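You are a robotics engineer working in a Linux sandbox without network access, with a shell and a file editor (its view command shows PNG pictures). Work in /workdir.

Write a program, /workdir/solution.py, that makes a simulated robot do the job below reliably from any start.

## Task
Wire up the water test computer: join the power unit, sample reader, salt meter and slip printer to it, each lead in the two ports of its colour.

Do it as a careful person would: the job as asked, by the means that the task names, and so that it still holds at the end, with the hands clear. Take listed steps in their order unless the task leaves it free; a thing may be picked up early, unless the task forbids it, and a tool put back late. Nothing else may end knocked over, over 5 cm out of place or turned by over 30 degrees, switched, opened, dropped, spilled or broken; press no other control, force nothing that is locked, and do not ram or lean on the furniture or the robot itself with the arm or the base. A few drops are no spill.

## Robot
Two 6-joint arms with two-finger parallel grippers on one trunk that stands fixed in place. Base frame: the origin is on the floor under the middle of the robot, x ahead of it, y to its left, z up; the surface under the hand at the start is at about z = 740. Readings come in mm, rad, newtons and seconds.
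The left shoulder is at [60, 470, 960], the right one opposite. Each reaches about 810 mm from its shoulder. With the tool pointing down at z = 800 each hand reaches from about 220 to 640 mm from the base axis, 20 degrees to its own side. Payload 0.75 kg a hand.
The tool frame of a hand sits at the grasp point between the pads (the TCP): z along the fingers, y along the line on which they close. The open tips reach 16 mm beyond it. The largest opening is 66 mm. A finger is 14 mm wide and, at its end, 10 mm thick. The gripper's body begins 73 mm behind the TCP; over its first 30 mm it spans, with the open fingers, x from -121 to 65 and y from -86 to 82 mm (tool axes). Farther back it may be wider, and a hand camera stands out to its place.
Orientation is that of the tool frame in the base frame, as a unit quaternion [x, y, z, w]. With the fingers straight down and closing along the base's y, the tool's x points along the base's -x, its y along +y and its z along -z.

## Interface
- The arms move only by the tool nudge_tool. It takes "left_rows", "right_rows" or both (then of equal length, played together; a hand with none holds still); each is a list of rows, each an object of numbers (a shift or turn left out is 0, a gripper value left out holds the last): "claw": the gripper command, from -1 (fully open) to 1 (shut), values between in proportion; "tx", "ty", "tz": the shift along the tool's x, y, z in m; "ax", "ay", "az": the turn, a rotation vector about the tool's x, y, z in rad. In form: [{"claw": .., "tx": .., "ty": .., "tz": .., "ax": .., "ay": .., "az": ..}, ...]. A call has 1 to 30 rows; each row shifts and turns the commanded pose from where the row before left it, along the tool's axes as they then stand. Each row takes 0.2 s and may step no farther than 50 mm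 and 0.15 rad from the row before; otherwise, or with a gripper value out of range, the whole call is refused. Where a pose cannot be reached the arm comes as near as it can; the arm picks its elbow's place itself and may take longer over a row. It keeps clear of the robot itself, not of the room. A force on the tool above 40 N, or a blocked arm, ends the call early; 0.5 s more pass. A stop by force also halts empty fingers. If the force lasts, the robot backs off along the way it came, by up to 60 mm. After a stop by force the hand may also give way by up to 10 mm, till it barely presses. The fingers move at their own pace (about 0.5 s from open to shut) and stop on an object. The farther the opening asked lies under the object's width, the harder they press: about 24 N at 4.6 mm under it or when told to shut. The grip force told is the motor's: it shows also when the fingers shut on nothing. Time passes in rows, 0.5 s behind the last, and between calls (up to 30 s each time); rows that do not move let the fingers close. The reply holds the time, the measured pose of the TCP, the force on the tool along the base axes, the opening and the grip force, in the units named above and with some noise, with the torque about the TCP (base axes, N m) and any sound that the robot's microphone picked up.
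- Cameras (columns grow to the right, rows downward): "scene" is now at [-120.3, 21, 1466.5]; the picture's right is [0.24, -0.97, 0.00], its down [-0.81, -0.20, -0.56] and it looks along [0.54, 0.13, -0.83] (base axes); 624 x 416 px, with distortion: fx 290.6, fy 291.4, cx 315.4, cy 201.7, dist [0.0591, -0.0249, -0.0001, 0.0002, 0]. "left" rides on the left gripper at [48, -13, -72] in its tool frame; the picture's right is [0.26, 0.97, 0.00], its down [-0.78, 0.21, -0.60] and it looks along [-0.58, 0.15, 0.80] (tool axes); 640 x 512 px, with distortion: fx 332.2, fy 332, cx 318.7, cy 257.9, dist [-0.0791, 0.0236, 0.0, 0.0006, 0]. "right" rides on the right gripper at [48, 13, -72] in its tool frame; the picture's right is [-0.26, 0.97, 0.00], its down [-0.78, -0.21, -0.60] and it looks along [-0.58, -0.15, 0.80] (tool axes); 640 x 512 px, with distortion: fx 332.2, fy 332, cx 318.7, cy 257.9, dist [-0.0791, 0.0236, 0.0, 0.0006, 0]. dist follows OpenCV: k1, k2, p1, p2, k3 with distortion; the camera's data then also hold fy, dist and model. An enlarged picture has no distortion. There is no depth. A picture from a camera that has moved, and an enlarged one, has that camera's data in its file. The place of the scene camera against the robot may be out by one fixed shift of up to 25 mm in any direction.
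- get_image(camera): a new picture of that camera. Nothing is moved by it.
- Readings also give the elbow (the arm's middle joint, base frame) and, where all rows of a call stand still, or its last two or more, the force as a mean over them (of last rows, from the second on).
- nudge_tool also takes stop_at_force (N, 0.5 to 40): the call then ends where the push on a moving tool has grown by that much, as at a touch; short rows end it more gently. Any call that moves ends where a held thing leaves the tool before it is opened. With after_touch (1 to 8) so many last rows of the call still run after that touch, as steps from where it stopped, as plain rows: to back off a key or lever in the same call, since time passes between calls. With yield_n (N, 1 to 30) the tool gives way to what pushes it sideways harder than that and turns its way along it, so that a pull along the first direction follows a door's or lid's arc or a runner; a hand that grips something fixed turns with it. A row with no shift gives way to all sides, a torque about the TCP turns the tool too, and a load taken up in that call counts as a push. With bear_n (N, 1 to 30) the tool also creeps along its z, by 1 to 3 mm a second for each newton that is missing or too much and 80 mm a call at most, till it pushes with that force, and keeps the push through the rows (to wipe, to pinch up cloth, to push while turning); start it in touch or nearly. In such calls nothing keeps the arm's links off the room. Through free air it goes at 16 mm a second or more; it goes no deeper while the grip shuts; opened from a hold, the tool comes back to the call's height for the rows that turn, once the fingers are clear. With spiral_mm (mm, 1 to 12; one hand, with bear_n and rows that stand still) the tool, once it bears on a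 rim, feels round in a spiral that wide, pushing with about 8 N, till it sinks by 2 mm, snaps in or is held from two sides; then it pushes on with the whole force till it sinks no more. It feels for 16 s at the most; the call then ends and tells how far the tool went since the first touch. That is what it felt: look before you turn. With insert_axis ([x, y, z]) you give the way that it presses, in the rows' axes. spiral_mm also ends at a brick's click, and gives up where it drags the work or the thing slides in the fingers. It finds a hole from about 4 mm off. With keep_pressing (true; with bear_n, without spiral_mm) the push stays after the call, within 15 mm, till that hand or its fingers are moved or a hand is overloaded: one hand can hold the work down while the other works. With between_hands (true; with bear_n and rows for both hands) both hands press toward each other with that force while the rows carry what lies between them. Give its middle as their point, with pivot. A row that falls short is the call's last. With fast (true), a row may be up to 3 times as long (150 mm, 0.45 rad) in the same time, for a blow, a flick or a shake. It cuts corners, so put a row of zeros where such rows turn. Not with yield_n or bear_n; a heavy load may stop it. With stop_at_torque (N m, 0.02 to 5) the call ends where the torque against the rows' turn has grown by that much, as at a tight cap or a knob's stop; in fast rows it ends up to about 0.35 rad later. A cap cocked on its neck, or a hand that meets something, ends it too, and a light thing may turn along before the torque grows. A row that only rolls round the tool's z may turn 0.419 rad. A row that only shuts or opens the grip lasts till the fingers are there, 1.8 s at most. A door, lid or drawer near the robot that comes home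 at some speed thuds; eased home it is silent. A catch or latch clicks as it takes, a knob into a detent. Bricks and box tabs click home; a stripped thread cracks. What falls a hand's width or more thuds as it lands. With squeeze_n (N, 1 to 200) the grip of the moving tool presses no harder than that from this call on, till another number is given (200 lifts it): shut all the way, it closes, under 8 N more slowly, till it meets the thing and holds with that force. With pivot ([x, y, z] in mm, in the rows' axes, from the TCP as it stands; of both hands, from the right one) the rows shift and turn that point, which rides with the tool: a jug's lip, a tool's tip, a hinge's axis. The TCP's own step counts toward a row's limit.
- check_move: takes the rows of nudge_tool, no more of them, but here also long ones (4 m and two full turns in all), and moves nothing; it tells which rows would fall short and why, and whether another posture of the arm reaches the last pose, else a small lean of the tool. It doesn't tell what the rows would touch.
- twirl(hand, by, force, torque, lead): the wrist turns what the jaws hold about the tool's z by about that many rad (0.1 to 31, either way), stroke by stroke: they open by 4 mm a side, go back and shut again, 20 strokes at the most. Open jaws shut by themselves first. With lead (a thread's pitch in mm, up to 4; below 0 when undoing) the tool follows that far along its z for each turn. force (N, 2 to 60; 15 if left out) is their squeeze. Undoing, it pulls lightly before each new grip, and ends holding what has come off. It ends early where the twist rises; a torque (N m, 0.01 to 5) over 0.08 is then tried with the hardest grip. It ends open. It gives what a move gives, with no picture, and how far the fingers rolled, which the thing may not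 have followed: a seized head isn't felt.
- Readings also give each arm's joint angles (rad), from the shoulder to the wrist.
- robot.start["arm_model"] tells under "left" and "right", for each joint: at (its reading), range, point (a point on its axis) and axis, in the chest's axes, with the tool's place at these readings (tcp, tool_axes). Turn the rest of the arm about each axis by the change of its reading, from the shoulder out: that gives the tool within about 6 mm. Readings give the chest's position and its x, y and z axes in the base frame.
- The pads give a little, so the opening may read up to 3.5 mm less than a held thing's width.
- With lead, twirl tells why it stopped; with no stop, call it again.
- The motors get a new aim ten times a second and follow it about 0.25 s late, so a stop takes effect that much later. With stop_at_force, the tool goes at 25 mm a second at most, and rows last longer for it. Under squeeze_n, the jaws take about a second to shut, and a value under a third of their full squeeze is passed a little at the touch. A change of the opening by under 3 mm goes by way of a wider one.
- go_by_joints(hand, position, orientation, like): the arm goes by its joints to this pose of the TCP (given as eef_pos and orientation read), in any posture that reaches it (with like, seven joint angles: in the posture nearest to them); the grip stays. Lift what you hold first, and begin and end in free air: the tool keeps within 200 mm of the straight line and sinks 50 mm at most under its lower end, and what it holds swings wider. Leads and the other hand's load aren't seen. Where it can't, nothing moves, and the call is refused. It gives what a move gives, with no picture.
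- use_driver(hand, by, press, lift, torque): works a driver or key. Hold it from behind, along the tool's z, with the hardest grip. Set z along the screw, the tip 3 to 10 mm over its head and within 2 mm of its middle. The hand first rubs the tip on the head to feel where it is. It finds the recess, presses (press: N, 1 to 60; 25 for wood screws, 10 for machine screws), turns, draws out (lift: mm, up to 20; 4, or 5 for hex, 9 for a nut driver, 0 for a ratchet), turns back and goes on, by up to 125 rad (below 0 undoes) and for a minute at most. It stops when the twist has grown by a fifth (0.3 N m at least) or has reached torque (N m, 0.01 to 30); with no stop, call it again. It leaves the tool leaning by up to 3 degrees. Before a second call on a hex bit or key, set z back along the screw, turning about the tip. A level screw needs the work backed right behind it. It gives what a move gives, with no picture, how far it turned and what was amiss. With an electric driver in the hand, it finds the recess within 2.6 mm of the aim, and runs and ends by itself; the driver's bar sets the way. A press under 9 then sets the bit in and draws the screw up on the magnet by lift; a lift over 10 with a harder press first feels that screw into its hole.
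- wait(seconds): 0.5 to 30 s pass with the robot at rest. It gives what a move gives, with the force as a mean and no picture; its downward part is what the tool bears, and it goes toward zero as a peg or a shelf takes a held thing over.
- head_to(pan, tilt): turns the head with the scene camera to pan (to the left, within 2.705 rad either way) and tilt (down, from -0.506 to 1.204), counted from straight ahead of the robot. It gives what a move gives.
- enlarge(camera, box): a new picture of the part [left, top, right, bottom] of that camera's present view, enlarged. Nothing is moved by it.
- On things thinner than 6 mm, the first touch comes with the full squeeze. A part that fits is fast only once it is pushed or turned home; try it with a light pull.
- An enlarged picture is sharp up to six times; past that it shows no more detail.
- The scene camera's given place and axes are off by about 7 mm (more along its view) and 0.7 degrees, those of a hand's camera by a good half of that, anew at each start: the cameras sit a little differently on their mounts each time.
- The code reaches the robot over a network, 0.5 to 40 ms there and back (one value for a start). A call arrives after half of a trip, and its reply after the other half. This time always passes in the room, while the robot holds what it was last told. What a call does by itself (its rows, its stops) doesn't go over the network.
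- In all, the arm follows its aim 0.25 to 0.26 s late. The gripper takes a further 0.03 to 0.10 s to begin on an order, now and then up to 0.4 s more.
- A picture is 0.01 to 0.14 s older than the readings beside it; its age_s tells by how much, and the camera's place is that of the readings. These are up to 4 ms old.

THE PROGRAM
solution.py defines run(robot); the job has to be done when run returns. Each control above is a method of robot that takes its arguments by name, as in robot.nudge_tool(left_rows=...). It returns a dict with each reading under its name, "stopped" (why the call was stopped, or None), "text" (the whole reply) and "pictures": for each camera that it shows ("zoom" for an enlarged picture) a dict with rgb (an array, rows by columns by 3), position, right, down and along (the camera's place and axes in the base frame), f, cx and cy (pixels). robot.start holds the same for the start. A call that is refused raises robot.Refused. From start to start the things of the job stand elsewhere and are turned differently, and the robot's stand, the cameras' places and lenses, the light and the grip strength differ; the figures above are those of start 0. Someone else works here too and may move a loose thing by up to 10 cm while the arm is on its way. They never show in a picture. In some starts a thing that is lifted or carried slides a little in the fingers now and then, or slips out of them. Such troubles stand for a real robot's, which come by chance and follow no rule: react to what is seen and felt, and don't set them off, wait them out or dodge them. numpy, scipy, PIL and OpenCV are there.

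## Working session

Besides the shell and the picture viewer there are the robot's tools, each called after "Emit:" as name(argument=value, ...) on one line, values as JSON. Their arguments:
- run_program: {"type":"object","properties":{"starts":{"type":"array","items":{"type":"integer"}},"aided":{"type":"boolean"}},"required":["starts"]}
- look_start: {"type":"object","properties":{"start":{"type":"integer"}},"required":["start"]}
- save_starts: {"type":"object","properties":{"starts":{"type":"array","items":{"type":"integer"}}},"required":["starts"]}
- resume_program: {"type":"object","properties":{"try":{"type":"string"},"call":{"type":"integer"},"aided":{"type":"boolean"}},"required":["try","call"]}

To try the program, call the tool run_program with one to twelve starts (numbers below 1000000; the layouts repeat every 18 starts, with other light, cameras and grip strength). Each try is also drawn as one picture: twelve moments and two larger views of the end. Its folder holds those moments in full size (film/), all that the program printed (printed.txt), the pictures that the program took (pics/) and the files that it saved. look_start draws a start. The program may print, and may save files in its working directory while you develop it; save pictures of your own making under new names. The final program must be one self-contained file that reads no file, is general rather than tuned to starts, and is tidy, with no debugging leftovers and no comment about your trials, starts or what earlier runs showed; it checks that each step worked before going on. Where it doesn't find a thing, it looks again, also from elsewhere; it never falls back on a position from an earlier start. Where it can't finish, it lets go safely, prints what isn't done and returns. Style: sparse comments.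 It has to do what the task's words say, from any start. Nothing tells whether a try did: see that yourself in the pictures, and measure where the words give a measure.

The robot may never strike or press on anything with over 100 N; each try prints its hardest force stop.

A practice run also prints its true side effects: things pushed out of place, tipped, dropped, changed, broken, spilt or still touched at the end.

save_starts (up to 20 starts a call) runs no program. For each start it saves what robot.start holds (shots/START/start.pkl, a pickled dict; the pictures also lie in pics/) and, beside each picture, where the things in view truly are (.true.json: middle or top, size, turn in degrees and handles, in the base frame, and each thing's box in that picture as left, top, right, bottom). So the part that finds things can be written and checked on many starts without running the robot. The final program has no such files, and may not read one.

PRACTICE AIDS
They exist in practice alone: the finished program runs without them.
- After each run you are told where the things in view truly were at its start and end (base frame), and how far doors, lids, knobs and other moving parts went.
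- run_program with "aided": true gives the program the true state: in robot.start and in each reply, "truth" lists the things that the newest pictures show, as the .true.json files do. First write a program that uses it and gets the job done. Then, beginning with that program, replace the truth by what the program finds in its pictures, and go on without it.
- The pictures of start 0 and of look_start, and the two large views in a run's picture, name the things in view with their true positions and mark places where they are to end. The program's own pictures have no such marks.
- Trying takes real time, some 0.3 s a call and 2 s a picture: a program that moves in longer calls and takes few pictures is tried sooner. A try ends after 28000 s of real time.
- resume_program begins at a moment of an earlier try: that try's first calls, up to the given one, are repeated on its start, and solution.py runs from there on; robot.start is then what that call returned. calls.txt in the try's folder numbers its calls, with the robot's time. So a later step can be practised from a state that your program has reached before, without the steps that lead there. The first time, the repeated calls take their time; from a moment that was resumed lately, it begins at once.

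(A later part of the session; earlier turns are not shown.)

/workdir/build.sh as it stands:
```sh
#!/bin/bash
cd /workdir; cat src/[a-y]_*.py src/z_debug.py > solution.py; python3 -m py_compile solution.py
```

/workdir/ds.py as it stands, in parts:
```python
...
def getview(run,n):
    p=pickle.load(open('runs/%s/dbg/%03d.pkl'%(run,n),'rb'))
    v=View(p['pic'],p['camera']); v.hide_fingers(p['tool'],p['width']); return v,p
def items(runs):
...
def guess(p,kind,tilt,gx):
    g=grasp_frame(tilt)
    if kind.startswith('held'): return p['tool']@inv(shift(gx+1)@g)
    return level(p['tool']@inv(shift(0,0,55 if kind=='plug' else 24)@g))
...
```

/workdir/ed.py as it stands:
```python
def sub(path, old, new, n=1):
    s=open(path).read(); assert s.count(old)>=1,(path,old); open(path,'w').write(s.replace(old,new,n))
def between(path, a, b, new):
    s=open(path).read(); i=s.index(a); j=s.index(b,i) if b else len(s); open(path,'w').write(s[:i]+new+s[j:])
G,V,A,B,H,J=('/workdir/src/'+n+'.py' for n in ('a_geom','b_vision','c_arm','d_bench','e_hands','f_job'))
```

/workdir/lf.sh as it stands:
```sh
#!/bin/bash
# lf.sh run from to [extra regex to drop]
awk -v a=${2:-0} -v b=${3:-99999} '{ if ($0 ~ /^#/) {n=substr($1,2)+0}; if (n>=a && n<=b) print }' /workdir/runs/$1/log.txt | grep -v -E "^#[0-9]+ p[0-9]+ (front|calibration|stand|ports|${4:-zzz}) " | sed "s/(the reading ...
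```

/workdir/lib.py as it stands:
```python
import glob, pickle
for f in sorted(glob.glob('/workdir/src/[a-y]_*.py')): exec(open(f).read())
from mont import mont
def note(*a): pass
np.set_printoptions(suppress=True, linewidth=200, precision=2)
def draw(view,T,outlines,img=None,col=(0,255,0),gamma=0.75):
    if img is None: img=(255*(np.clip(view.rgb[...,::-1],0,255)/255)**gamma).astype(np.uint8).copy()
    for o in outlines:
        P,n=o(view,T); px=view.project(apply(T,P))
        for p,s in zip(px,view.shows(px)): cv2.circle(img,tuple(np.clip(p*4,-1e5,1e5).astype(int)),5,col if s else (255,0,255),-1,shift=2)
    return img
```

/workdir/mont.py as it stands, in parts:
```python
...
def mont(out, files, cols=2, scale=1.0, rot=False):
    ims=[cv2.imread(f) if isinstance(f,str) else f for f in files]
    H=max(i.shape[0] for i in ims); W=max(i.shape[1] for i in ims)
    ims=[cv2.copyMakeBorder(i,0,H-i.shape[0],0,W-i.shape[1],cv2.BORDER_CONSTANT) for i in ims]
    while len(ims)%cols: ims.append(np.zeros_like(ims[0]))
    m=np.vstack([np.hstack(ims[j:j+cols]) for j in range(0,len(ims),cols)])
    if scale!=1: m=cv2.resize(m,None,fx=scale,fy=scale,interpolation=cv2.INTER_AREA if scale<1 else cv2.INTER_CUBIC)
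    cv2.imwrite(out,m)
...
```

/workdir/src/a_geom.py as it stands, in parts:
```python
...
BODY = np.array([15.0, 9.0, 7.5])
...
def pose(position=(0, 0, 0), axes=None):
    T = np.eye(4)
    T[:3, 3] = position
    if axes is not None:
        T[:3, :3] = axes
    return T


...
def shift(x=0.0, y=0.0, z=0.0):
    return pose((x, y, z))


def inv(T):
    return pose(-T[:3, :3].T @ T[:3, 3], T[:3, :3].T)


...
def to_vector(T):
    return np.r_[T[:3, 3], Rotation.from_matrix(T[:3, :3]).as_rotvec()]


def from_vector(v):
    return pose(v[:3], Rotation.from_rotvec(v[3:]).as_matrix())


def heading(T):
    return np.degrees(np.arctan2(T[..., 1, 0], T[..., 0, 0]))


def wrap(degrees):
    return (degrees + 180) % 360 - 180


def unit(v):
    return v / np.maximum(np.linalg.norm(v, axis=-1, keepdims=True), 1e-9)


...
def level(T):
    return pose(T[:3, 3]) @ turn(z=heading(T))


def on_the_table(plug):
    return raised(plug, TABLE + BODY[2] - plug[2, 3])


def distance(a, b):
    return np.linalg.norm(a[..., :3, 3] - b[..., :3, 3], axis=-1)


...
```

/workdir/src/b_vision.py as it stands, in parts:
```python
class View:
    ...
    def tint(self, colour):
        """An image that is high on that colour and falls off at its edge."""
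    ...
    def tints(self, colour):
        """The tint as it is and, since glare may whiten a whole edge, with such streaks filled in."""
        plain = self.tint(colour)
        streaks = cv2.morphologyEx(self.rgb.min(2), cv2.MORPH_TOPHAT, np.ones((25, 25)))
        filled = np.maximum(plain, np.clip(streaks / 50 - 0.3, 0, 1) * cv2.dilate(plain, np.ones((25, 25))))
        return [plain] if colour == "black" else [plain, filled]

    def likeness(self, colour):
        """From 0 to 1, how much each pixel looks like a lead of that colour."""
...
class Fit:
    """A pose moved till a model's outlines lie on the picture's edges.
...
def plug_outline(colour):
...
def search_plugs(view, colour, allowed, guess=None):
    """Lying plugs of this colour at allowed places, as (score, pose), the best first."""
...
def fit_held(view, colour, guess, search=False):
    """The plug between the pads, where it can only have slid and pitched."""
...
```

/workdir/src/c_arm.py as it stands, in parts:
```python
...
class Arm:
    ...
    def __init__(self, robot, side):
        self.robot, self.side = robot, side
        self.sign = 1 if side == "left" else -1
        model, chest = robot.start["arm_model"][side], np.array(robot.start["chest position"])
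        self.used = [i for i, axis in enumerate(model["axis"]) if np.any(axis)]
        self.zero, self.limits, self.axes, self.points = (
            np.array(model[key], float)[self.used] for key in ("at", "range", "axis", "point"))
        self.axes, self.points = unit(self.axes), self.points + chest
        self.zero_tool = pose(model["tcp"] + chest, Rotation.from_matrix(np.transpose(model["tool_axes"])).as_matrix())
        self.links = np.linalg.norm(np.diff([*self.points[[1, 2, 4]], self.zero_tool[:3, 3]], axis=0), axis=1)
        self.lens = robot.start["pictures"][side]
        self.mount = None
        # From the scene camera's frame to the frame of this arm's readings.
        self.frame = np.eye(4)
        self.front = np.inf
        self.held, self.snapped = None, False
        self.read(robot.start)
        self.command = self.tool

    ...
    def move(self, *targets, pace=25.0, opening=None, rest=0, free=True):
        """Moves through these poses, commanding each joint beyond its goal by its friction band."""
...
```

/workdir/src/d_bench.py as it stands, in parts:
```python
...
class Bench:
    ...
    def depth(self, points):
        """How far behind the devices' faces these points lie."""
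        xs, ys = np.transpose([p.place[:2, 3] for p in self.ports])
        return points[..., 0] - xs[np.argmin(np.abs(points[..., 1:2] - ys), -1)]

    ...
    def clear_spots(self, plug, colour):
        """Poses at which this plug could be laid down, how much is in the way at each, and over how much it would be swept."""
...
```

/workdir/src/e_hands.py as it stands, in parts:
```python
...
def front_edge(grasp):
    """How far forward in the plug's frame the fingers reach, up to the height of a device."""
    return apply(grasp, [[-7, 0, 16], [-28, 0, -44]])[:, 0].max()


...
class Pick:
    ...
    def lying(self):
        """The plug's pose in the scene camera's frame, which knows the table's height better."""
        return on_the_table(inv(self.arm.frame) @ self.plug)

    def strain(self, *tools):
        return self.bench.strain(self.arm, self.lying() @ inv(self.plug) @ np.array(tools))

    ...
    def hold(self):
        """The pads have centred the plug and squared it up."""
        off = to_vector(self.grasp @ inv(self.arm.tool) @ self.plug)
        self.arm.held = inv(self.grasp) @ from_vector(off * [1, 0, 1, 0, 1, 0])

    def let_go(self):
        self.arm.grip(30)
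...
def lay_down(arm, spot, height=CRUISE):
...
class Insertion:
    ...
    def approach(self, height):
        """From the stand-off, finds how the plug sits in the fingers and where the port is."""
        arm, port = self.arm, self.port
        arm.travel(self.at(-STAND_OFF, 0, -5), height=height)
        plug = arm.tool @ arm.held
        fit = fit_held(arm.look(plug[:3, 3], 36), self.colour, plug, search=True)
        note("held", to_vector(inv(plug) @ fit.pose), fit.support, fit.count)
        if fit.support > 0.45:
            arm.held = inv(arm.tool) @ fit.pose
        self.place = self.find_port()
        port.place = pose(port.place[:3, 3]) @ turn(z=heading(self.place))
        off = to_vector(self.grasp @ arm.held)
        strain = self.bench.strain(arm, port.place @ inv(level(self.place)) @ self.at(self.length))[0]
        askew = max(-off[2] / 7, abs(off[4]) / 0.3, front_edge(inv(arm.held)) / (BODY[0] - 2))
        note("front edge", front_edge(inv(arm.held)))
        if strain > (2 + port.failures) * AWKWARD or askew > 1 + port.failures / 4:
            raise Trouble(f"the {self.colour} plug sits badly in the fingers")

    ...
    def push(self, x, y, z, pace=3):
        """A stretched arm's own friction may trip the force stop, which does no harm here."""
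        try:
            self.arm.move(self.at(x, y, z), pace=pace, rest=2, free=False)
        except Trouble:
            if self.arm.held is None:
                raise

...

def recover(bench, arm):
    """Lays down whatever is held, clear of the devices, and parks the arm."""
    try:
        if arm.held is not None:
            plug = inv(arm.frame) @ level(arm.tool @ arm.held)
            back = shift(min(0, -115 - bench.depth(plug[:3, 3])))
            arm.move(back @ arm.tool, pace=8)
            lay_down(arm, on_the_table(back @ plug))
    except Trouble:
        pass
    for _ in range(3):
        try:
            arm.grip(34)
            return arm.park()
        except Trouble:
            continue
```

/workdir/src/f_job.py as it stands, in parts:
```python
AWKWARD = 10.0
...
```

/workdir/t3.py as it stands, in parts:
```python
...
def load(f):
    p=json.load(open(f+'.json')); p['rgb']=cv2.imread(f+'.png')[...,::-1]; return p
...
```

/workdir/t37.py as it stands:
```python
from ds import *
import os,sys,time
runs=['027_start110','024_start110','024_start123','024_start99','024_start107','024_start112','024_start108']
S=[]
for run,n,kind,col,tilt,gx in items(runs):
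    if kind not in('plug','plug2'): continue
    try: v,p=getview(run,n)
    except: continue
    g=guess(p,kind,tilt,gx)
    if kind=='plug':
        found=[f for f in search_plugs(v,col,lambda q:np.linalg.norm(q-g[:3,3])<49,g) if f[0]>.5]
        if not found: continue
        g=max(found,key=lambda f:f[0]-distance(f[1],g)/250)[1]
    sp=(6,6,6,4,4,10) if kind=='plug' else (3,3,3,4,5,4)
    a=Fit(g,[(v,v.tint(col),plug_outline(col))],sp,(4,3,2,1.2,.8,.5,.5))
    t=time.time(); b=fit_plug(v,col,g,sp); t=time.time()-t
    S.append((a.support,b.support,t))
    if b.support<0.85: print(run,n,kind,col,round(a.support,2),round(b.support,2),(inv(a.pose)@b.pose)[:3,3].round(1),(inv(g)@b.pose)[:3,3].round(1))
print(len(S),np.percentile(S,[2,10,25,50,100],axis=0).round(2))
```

View /workdir/v/m.png

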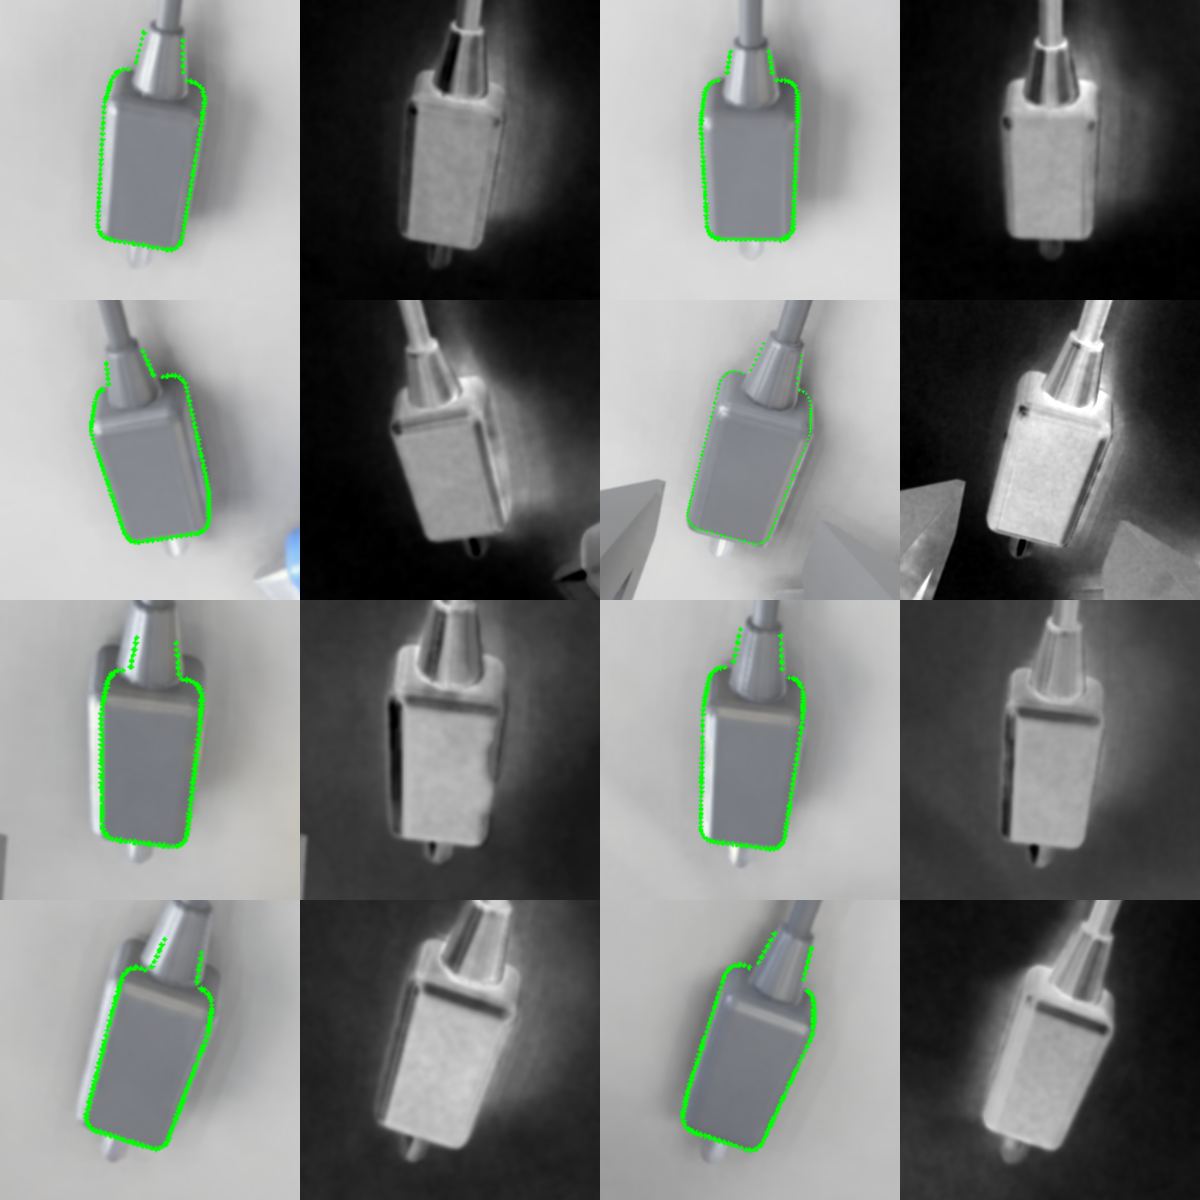

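```bash
cd /workdir && cat > t39.py <<'E'
from ds import *
import os,sys
def variants(v,colour):
    plain=v.tint(colour); k=np.ones((25,25))
    streaks=cv2.morphologyEx(v.rgb.min(2),cv2.MORPH_TOPHAT,k)
    base=np.median(plain)
    yield plain
    yield np.maximum(plain,base+np.clip(streaks/50-0.3,0,1)*(cv2.dilate(plain,k)-base))
    s2=v.rgb.min(2)-cv2.medianBlur(np.clip(v.rgb.min(2),0,255).astype(np.uint8),101)
    yield plain+np.clip(streaks/30-0.2,0,1)*(cv2.dilate(plain,k)-plain)
    yield cv2.morphologyEx(plain,cv2.MORPH_CLOSE,cv2.getStructuringElement(cv2.MORPH_ELLIPSE,(21,21)))
runs=['024_start110','024_start123','024_start99','024_start107','024_start112','024_start108']
S=[]
for run,n,kind,col,tilt,gx in items(runs):
    if kind not in('plug','plug2') or col!='black': continue
    v,p=getview(run,n)
    g=guess(p,kind,tilt,gx)
    if kind=='plug':
        found=[f for f in search_plugs(v,col,lambda q:np.linalg.norm(q-g[:3,3])<49,g) if f[0]>.5]
        if not found: continue
        g=max(found,key=lambda f:f[0]-distance(f[1],g)/250)[1]
    sp=(6,6,6,4,4,10) if kind=='plug' else (3,3,3,4,5,4)
    nearer = pose(12 * unit(v.camera[:3, 3] - g[:3, 3])) @ g
    F=[max((Fit(s,[(v,im,plug_outline(col))],sp,(4,3,2,1.2,.8,.5,.5)) for s in (g,nearer)),key=lambda f:f.support) for im in variants(v,col)]
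    S.append([f.support for f in F])
    if F[0].support<.85: print(run,n,kind,np.round(S[-1],2),[round(float(f.pose[2,3]-F[0].pose[2,3]),1) for f in F[1:]])
print(len(S),np.percentile(S,[2,10,25,50],axis=0).round(2))
E
time python3 t39.py
```

```text
024_start110 35 plug [0.77 0.74 0.77 0.74] [-1.5, -1.2, 1.9]
024_start110 36 plug2 [0.3  0.32 0.32 0.51] [0.2, 0.3, 7.2]
024_start110 37 plug [0.67 0.74 0.72 0.44] [12.4, 14.4, 4.9]
024_start110 45 plug [0.66 0.79 0.79 0.64] [-3.0, -1.9, -1.5]
024_start110 46 plug2 [0.82 0.75 0.64 0.83] [1.6, 2.5, 0.2]
024_start123 29 plug2 [0.8  0.92 0.87 0.81] [-1.9, -0.9, -0.0]
024_start123 30 plug [0.84 0.78 0.82 0.83] [-0.9, -0.7, -0.3]
024_start123 39 plug2 [0.72 0.63 0.92 0.71] [4.5, -0.2, -0.0]
024_start99 26 plug [0.71 0.69 0.85 0.7 ] [-0.4, 0.2, -0.1]
024_start99 34 plug [0.84 0.81 0.78 0.8 ] [0.1, -0.1, 0.2]
024_start107 44 plug2 [0.74 0.51 0.91 0.77] [-0.9, 0.4, 1.9]
024_start112 30 plug [0.76 0.81 0.72 0.72] [-3.9, -3.2, -0.5]
024_start112 38 plug [0.79 0.75 0.71 0.77] [-0.3, -0.8, -0.3]
024_start108 46 plug [0.77 0.74 0.61 0.57] [0.3, 3.0, 2.3]
024_start108 47 plug2 [0.8  0.38 0.74 0.59] [-1.0, 3.5, -0.9]
024_start108 54 plug [0.74 0.68 0.68 0.34] [-0.3, -2.5, 0.4]
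024_start108 56 plug [0.84 0.79 0.72 0.7 ] [0.7, 1.4, 0.2]
024_start108 58 plug [0.63 0.62 0.6  0.63] [-0.0, 0.4, -0.1]
024_start108 59 plug2 [0.68 0.67 0.85 0.68] [0.0, 2.7, 9.2]
024_start108 60 plug [0.61 0.62 0.59 0.59] [-0.1, 1.3, -0.4]
024_start108 61 plug2 [0.69 0.66 0.68 0.69] [-0.1, 0.3, 7.1]
024_start108 62 plug [0.83 0.81 0.77 0.79] [-0.0, 0.4, -0.3]
36 [[0.52 0.36 0.51 0.41]
 [0.66 0.62 0.62 0.58]
 [0.73 0.69 0.72 0.68]
 [0.83 0.79 0.79 0.76]]
real	0m25.397s
user	0m25.473s
sys	0m0.132s
```

```bash
cd /workdir && python3 - <<'E'
from ed import *
between(V,'    def tints(self','    def likeness(','''    def tints(self, colour):
        """The tint as it is and, since glare may whiten a whole edge, with such streaks filled in."""
        plain, kernel = self.tint(colour), np.ones((25, 25))
        streaks = np.clip(cv2.morphologyEx(self.rgb.min(2), cv2.MORPH_TOPHAT, kernel) / 30 - 0.2, 0, 1)
        return plain, plain + streaks * (cv2.dilate(plain, kernel) - plain)

''')
E
time python3 t37.py
```

```text
027_start110 22 plug red 0.63 0.63 [0. 0. 0.] [ 10.8  -1.3 -11.8]
027_start110 23 plug2 red 0.6 0.6 [0. 0. 0.] [-0.  -1.   4.1]
027_start110 47 plug2 red 0.1 0.28 [ -6.1 -12.4  -0.3] [ -7.4 -12.8  -1. ]
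027_start110 53 plug2 red 0.17 0.33 [ 9.  -4.9  9. ] [ 7.4 -7.3  8.4]
027_start110 62 plug yellow 0.84 0.84 [0. 0. 0.] [ 3.6  0.8 -4.7]
027_start110 68 plug yellow 0.66 0.66 [0. 0. 0.] [ 2.9 -1.7 -3.3]
024_start110 6 plug red 0.63 0.85 [-3.6 -0.4  8.5] [-0.1 -0.3 -1.6]
024_start110 35 plug black 0.77 0.77 [0. 0. 0.] [-1.8  0.1  4.3]
024_start110 36 plug2 black 0.3 0.85 [-5.   1.1  0.3] [-5.2  4.8 -1. ]
024_start110 37 plug black 0.67 0.67 [0. 0. 0.] [ 4.8  1.5 -5.7]
024_start110 45 plug black 0.62 0.79 [ 0.   0.1 -0.1] [ 0.1 -0.7  1.4]
024_start110 46 plug2 black 0.82 0.82 [0. 0. 0.] [-3.   1.6 -0.2]
024_start123 26 plug yellow 0.85 0.85 [0. 0. 0.] [-7.6 -0.7  9.2]
024_start123 30 plug black 0.84 0.84 [0. 0. 0.] [-5.  -0.2  5.8]
024_start99 26 plug black 0.71 0.84 [-0.1 -0.1  0.1] [-0.   0.5  0.1]
024_start99 34 plug black 0.84 0.84 [0. 0. 0.] [-1.1  0.5  1.1]
024_start112 3 plug red 0.71 0.79 [-9.3  0.  15. ] [-0.9 -0.3 -3.1]
024_start112 4 plug red 0.72 0.84 [-7.9 -0.4 10.4] [-11.9  -0.9  13.8]
024_start112 6 plug yellow 0.77 0.77 [0. 0. 0.] [ 0.8 -1.1 -1.6]
024_start112 8 plug red 0.43 0.79 [-2.1 -0.6  4. ] [-1.7 -0.1  0.7]
024_start112 9 plug2 red 0.53 0.84 [-8.1 -0.6  5.4] [-9.5 -1.2 -2. ]
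024_start112 30 plug black 0.71 0.71 [0. 0. 0.] [ 8.5  1.7 -9.6]
024_start112 38 plug black 0.79 0.79 [0. 0. 0.] [-0.9 -1.5  2.6]
024_start108 3 plug red 0.67 0.67 [0. 0. 0.] [ 2.4 -0.2 -3.7]
024_start108 5 plug red 0.61 0.84 [-0.6 -0.1  1. ] [ 3.2 -1.2 -3.4]
024_start108 46 plug black 0.77 0.77 [0. 0. 0.] [ 0.3 -1.2  1. ]
024_start108 47 plug2 black 0.8 0.8 [0. 0. 0.] [-1.7  5.3 -0.7]
024_start108 54 plug black 0.74 0.74 [0. 0. 0.] [ 0.3 -2.7  0.8]
024_start108 56 plug black 0.84 0.84 [0. 0. 0.] [ 4.9 -2.6 -4.5]
024_start108 58 plug black 0.63 0.63 [0. 0. 0.] [ 1.9 -1.1 -1.3]
024_start108 59 plug2 black 0.68 0.85 [-1.3  0.   2.7] [0.1 1.  1.7]
024_start108 60 plug black 0.61 0.61 [0. 0. 0.] [ 1.2 -1.1 -1.8]
024_start108 61 plug2 black 0.69 0.69 [0. 0. 0.] [-1.  -0.4  0.9]
024_start108 62 plug black 0.83 0.83 [0. 0. 0.] [-0.4 -0.9  0.7]
024_start108 72 plug blue 0.67 0.82 [-1.8 -0.   2.8] [-0.6 -0.6  2.9]
206 [[0.11 0.63 0.08]
 [0.6  0.82 0.08]
 [0.74 0.88 0.08]
 [0.92 0.94 0.09]
 [0.99 0.99 1.04]]
real	1m34.891s
user	1m34.598s
sys	0m0.164s
```

```bash
cd /workdir && python3 - <<'E'
from ed import *
between(V,'    def tints(self','    def likeness(','''    def tints(self, colour):
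        """The tint as it is and, since glare may whiten a whole edge, with such streaks filled in."""
        plain, kernel = self.tint(colour), np.ones((25, 25))
        streaks, full = cv2.morphologyEx(self.rgb.min(2), cv2.MORPH_TOPHAT, kernel), cv2.dilate(plain, kernel)
        if colour == "black":
            return plain, plain + np.clip(streaks / 30 - 0.2, 0, 1) * (full - plain)
        return plain, np.maximum(plain, np.clip(streaks / 50 - 0.3, 0, 1) * full)

''')
E
cat > t40.py <<'E'
from ds import *
runs=['027_start110','024_start110','024_start123','024_start99','024_start107','024_start112','024_start108']
S=[]
for run,n,kind,col,tilt,gx in items(runs):
    if kind!='held0': continue
    v,p=getview(run,n)
    g=guess(p,kind,tilt,gx)
    F=[]
    for im in v.tints(col):
        v.tint=lambda c,im=im: im
        F.append(fit_held(v,col,g,True))
    S.append([f.support for f in F])
    if min(S[-1])<.85: print(run,n,col,np.round(S[-1],2),[f.count for f in F],(to_vector(inv(F[0].pose)@F[1].pose)*[1,1,1,57,57,57]).round(1))
print(len(S),np.percentile(S,[2,10,25,50],axis=0).round(2))
E
time python3 t40.py
```

```text
027_start110 7 red [0.81 0.74] [67, 68] [ 0.1 -0.  -0.1 -0.2 -0.3 -0.1]
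027_start110 24 red [0.99 0.84] [51, 50] [ 0.  -0.1 -0.1  0.1  0.3 -0.5]
024_start110 28 blue [0.97 0.85] [57, 57] [0.  0.  0.  0.1 0.2 0.1]
024_start110 39 black [0.86 0.57] [51, 51] [-0.8 -0.   0.9 -0.2 -0.4  0.1]
024_start110 47 black [0.89 0.62] [62, 63] [-0.   0.   0.5  0.1 -3.3 -0.3]
024_start110 82 blue [0.96 0.78] [43, 43] [ 0.3  0.1 -0.2  0.3  0.  -0.1]
024_start123 32 black [0.9  0.64] [48, 49] [-1.   0.1  0.6  0.1  0.9  0.6]
024_start123 48 yellow [0.81 0.76] [49, 49] [-0.1  0.   0.   0.  -0.   0.1]
024_start123 66 blue [0.95 0.78] [50, 48] [ 0.   0.   0.   0.3 -0.3  0.1]
024_start99 28 black [0.94 0.66] [65, 63] [-0.2 -0.2  0.6  0.2 -0.9 -0.5]
024_start99 36 black [0.9  0.67] [59, 60] [-0.5 -0.1  0.7  0.1 -0.7 -0.2]
024_start99 44 yellow [0.72 0.7 ] [47, 47] [ 0.1  0.   0.  -0.1 -0.4  0.2]
024_start99 66 blue [0.81 0.8 ] [55, 55] [-0.   0.  -0.  -0.1  0.3  0.1]
024_start107 37 yellow [0.97 0.74] [52, 52] [-0.2 -0.2  0.1  0.2  0.7 -0.6]
024_start107 45 black [0.95 0.72] [55, 55] [-0.3  0.1  0.7 -0.4 -0.5  0.5]
024_start107 53 black [0.95 0.74] [64, 64] [-0.2 -0.1  0.5  0.2 -0.8 -0.4]
024_start112 10 red [0.9  0.82] [49, 50] [-1.  -0.   0.8  0.1  0.3 -0.4]
024_start112 22 blue [0.96 0.82] [56, 55] [-0.1 -0.   0.2 -0.2  0.1  0.1]
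024_start112 32 black [0.97 0.66] [52, 52] [-1.  -0.3  1.3 -0.1  0.3 -0.1]
024_start112 40 black [0.84 0.59] [48, 50] [-1.6 -0.5  2.1  0.2 -1.7 -0.6]
024_start112 48 yellow [0.79 0.86] [53, 52] [-0.6 -0.   0.3  0.1  0.4 -0.4]
024_start112 56 yellow [0.96 0.81] [56, 57] [-0.2 -0.2  0.   0.3  1.4 -0.7]
024_start108 19 blue [0.97 0.79] [51, 51] [ 0.   0.1 -0.2  0.3  0.3  0.1]
024_start108 32 yellow [0.86 0.83] [44, 44] [-0.3 -0.1  0.1 -0.1  0.1 -0.6]
024_start108 48 black [0.84 0.67] [57, 56] [-1.1 -0.1  1.4  0.  -0.5  0.2]
024_start108 64 black [0.88 0.49] [60, 59] [-0.9 -0.1  1.4  0.   0.6  0.1]
50 [[0.79 0.57]
 [0.84 0.65]
 [0.9  0.74]
 [0.96 0.85]]
real	0m17.393s
user	0m17.375s
sys	0m0.180s
```

```bash
cd /workdir && ./lf.sh 027_start110 204 256 "zz" | grep -v loose | head -30; cat mont.py; python3 - <<'E'
from ds import *
import pickle
r=pickle.load(open('runs/027_start110/rec.pkl','rb'))['rec']
for x in r:
    if 214<=x['n']<=221 or 250<=x['n']<=254: print(x['n'],x['tool'][:3,3].round(0),np.round(x['force']),x['stopped'] and 'STOP',x['width'],(inv(x['tool'])@x['after'])[:3,3].round(1))
ims=[cv2.imread('runs/027_start110/dbg/%03d.jpg'%n) for n in (38,39,46,47)]
mont('v/m.png',ims,2,0.75)
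E
```

```text
#204 p36 plug red 0.94 0.93 [-2.6 4.1 2.0 -0.4 -4.9 -1.9]
#206 p37 plug2 [0.0 0.0 0.0 -0.5 -6.3 -0.0] 0.95 clutter (5, 9, 14, 19, 28, 34, 39, 33, 38, 66, 87, 99, 94, 83)
#208 p37 miss [1.0 1.0 1.9]
#210 p37 grip -19.00 0 0.00
#214 p38 plug red 0.94 0.92 [2.5 1.7 -2.7 -1.1 -0.7 3.5]
#216 p39 plug2 [0.0 0.0 0.0 -2.6 -2.3 -0.1] 0.97 clutter (1, 5, 13, 20, 28, 36, 41, 49, 52, 59, 65, 64, 65, 92)
#218 p39 miss [2.5 3.7 8.1]
#219 p39 !! ['STOP 45 N 
test trouble right arm was stopped: STOP 45 N 
#236 p43 plan red port of computer <212 -143 747 y119> right tilt 20.00 cost 26.65 spot <328 30 747 y18> 
#236 p43 TEST twist [6.1 156.6 34.7]
#238 p44 plug red 0.96 0.96 [-3.8 5.4 -1.5 -3.0 -2.0 -2.2]
#240 p45 plug2 [0.0 0.0 0.0 -3.3 -2.4 -0.1] 0.97 clutter (5, 2, 2, 8, 16, 27, 38, 49, 61, 87, 120, 146, 161, 162)
#242 p45 miss [5.0 1.2 5.9]
#244 p45 grip -11.00 0 0.10
#248 p46 plug red 0.96 0.95 [1.0 8.0 0.1 -1.8 -1.4 4.4]
#250 p47 plug2 [0.0 0.0 0.0 -3.1 -2.1 -0.1] 0.96 clutter (3, 2, 2, 7, 18, 32, 46, 61, 75, 89, 95, 93, 93, 90)
#252 p47 miss [0.7 0.8 8.1]
#253 p47 !! ['STOP 46 N 
test trouble right arm was stopped: STOP 46 N 
import sys, cv2, numpy as np
def mont(out, files, cols=2, scale=1.0, rot=False):
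    ims=[cv2.imread(f) if isinstance(f,str) else f for f in files]
    H=max(i.shape[0] for i in ims); W=max(i.shape[1] for i in ims)
    ims=[cv2.copyMakeBorder(i,0,H-i.shape[0],0,W-i.shape[1],cv2.BORDER_CONSTANT) for i in ims]
    while len(ims)%cols: ims.append(np.zeros_like(ims[0]))
    m=np.vstack([np.hstack(ims[j:j+cols]) for j in range(0,len(ims),cols)])
    if scale!=1: m=cv2.resize(m,None,fx=scale,fy=scale,interpolation=cv2.INTER_AREA if scale<1 else cv2.INTER_CUBIC)
    cv2.imwrite(out,m)
if __name__=='__main__':
    mont('v/m.png',sys.argv[3:],int(sys.argv[1]),float(sys.argv[2]))
215 [ 221. -140.  786.] [ -6. -10.   4.] None 27.2 [-1.7 -3.1  2.7]
217 [ 230. -153.  764.] [-0. -1.  9.] None 26.7 [ 3.5 -2.8  4.9]
218 [ 231. -152.  764.] [ -7. -11.  22.] None 24.8 [ 4.1 -3.4  8.5]
219 [ 228. -154.  766.] [-4. -4.  2.] STOP 29.6 [0. 0. 0.]
220 [290. 479. 979.] [-4. -1. -2.] None 34.3 [ 0.4 -0.3 -3.1]
221 [ 228. -154.  767.] [-2. -2.  4.] None 33.9 [0.1 0.3 0.2]
251 [ 220. -156.  765.] [ -8. -10.   8.] None 26.4 [ 2.  -6.1  4.2]
252 [ 221. -156.  764.] [ -5. -11.  22.] None 23.7 [ 3.  -6.3  7.3]
253 [ 219. -157.  766.] [ 1. -0. -0.] STOP 27.5 [0. 0. 0.]
254 [287. 481. 980.] [-4. -0. -2.] None 34.3 [-0.7 -0.7 -2.7]
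```

View /workdir/v/m.png

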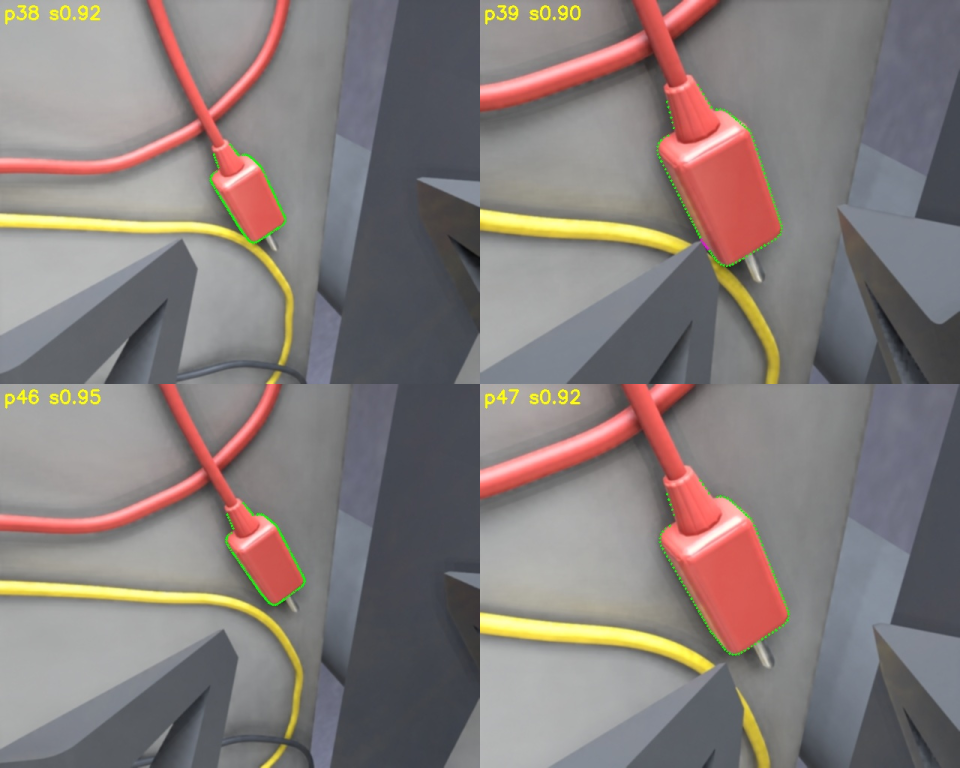

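```bash
cd /workdir && python3 - <<'E'
from ed import *
sub(H,'''        askew = max(-off[2] / 7, abs(off[4]) / 0.3, front_edge(inv(arm.held)) / (BODY[0] - 2))
        note("front edge", front_edge(inv(arm.held)))
        if strain > (2 + port.failures) * AWKWARD or askew > 1 + port.failures / 4:
''','''        askew = max(-off[2] / 7, abs(off[4]) / 0.3) > 1 + port.failures / 4
        note("front edge", front_edge(inv(arm.held)))
        if askew or strain > (2 + port.failures) * AWKWARD or front_edge(inv(arm.held)) > BODY[0] - 2:
''')
sub(H,'''        self.arm.held = inv(self.grasp) @ from_vector(off * [1, 0, 1, 0, 1, 0])
''','''        self.arm.held = inv(self.grasp) @ from_vector(off * [1, 0, 1, 0, 1, 0])
        self.arm.taken = self.lying(), self.colour
''')
between(H,'def recover(','    except Trouble:','''def recover(bench, arm):
    """Lays down whatever is held, clear of devices and leads, and parks the arm."""
    try:
        if arm.held is not None:
            plug = inv(arm.frame) @ level(arm.tool @ arm.held)
            back = shift(min(0, -75 - bench.depth(plug[:3, 3])))
            arm.move(back @ arm.tool, pace=8)
            spots, costs, _ = bench.clear_spots(*arm.taken)
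            costs += (distance(spots, on_the_table(shift(-30) @ back @ plug)) / 45) ** 2
            costs += (wrap(heading(spots) - heading(plug)) / 30) ** 2 + bench.strain(arm, spots @ inv(arm.held))
            lay_down(arm, spots[np.argmin(costs)])
''')
sub(A,'self.held, self.snapped = None, False','''# The held plug's pose in the tool frame; where it lay, and its colour.
        self.held, self.taken = None, None
        self.snapped = False''')
E
./build.sh && cat t25.py && time python3 t25.py 9 13 0 7
```

```text
# dry run of the planner on the true layouts (leads drawn as Bezier curves)
from layouts import *
import lib,sys
class R:
    Refused=Exception
    def check_move(self,**k): return {'text':''}
TOP={0:['yellow'],3:['yellow'],15:['yellow'],9:['yellow','black']}
BGR=dict(black=(30,30,30),blue=(255,80,0),red=(0,0,230),yellow=(0,190,220))
def curve(a,b):
    t=np.linspace(0,1,200)[:,None]
    for k in range(30,400,10):
        q=np.array([apply(a,[-25,0,0]),apply(a,[-25-k,0,0]),apply(b,[-25-k,0,0]),apply(b,[-25,0,0])])
        cv=(1-t)**3*q[0]+3*t*(1-t)**2*q[1]+3*t*t*(1-t)*q[2]+t**3*q[3]
        if np.linalg.norm(np.diff(cv,axis=0),axis=1).sum()>440: break
    return np.vstack([np.linspace(apply(a,[15,0,0]),q[0],20),cv,np.linspace(q[3],apply(b,[15,0,0]),20)])
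class FV:
    def __init__(s,st): s.st=st
    def likeness(s,c):
        m=np.zeros(MAP.shape[:2],np.float32); cv=curve(*s.st[c]); cv2.polylines(m,[((cv[:,1::-1]-MAP[0,0,1::-1])/1.5).astype(np.int32)],False,1,3); return m
lib.table_map=lambda v,m:m
ims=[]
for s in map(int,sys.argv[1:]):
    r=R(); r.start=pickle.load(open(f'shots/{s}/start.pkl','rb')); job=Job(r); b=job.bench
    ports,st,T=load(s); C=ports['red'][1]
    for c in COLOURS:
        for P in ports[c]: p=Port(c,P); p.on_computer=abs(P[1,3]-C[1,3])<130; b.ports.append(p)
    seated=[]; ups=list(TOP.get(s,['black'] if s in(1,2,13,14) else []))
    def survey(): b.views=[FV(st)]; b.loose={c:[P for P in st[c] if not any(P is q for q in seated)] for c in COLOURS}
    b.survey=survey; b.crossings=lambda *a:list(ups)
    o='%2d'%s; im=np.full((200,470,3),235,np.uint8); px=lambda p:(int((620-p[1])*0.4),int((620-p[0])*0.4))
    for c in COLOURS:
        for P in ports[c]: cv2.circle(im,px(P[:3,3]),5,BGR[c],-1)
        cv2.polylines(im,[np.array([px(p) for p in curve(*st[c])])],False,BGR[c],1)
    for k in range(25):
        w0={p:p.waits for p in b.ports}
        try: m=job.next_move()
        except Trouble as e: o+=' !!'+str(e); break
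        if not m: break
        port,arm,grasp,spot=m; wish=port.waits>w0[port]
        i=[P is port.plug for P in st[port.colour]].index(True); nm=port.colour[:3]+'RL'[b.ports_of(port.colour).index(port)]
        if port in job.far_pair() and ups and (wish or spot is None): ups.pop(0)
        if spot is None: new=port.place@shift(-15); seated.append(new); port.filled=True; o+=' '+nm
        else:
            new=spot.copy()
            o+=' %s%s(%d,%d,%d°%s%d)'%(nm,'w' if wish else 'r',-b.depth(new[:3,3]),new[1,3]-C[1,3]+31,heading(new),arm.side[0],round(np.degrees(np.arcsin(grasp[0,2]))))
            cv2.line(im,px(port.plug[:3,3]),px(new[:3,3]),(170,170,170),1); cv2.arrowedLine(im,px(apply(new,[-25,0,0])),px(apply(new,[25,0,0])),BGR[port.colour],3,tipLength=.3)
        st[port.colour][i]=new
    print(o,flush=True); cv2.putText(im,str(s),(3,15),0,.5,(0,120,0),2); cv2.rectangle(im,(0,0),(469,199),(0,0,0)); ims.append(im)
mont('v/m.png',ims,3,1)
 9 redLw(211,-189,-18°r14) redR bluRw(208,170,18°l14) bluL yelLw(135,44,0°l14) blaR blaL yelLr(213,-27,0°l14) yelL yelR bluR redL
13 redLw(197,-100,0°r14) redR bluRw(198,223,0°l14) bluL blaLw(66,205,0°l26) blaRw(98,133,0°l14) yelRw(72,-154,0°r14) yelLr(111,43,0°l14) yelL yelR blaLw(78,169,0°l20) blaR blaL bluRr(147,61,0°l0) bluR redLr(137,-64,0°r14) redL
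 0 redLw(190,-110,0°r14) redR bluL yelRw(82,-146,0°r14) yelLr(154,34,18°l14) yelL yelR blaR blaL bluRr(118,34,-18°l0) bluR redL
 7 redLw(210,-150,0°r-15) redRr(121,-420,-72°r-15) redR bluRw(66,66,-18°l20) bluL blaR blaL yelLr(66,30,0°l14) yelL yelRr(150,-60,0°r0) yelR bluR redLr(150,-42,0°r-15) redL
real	1m14.644s
user	1m9.413s
sys	0m5.285s
```

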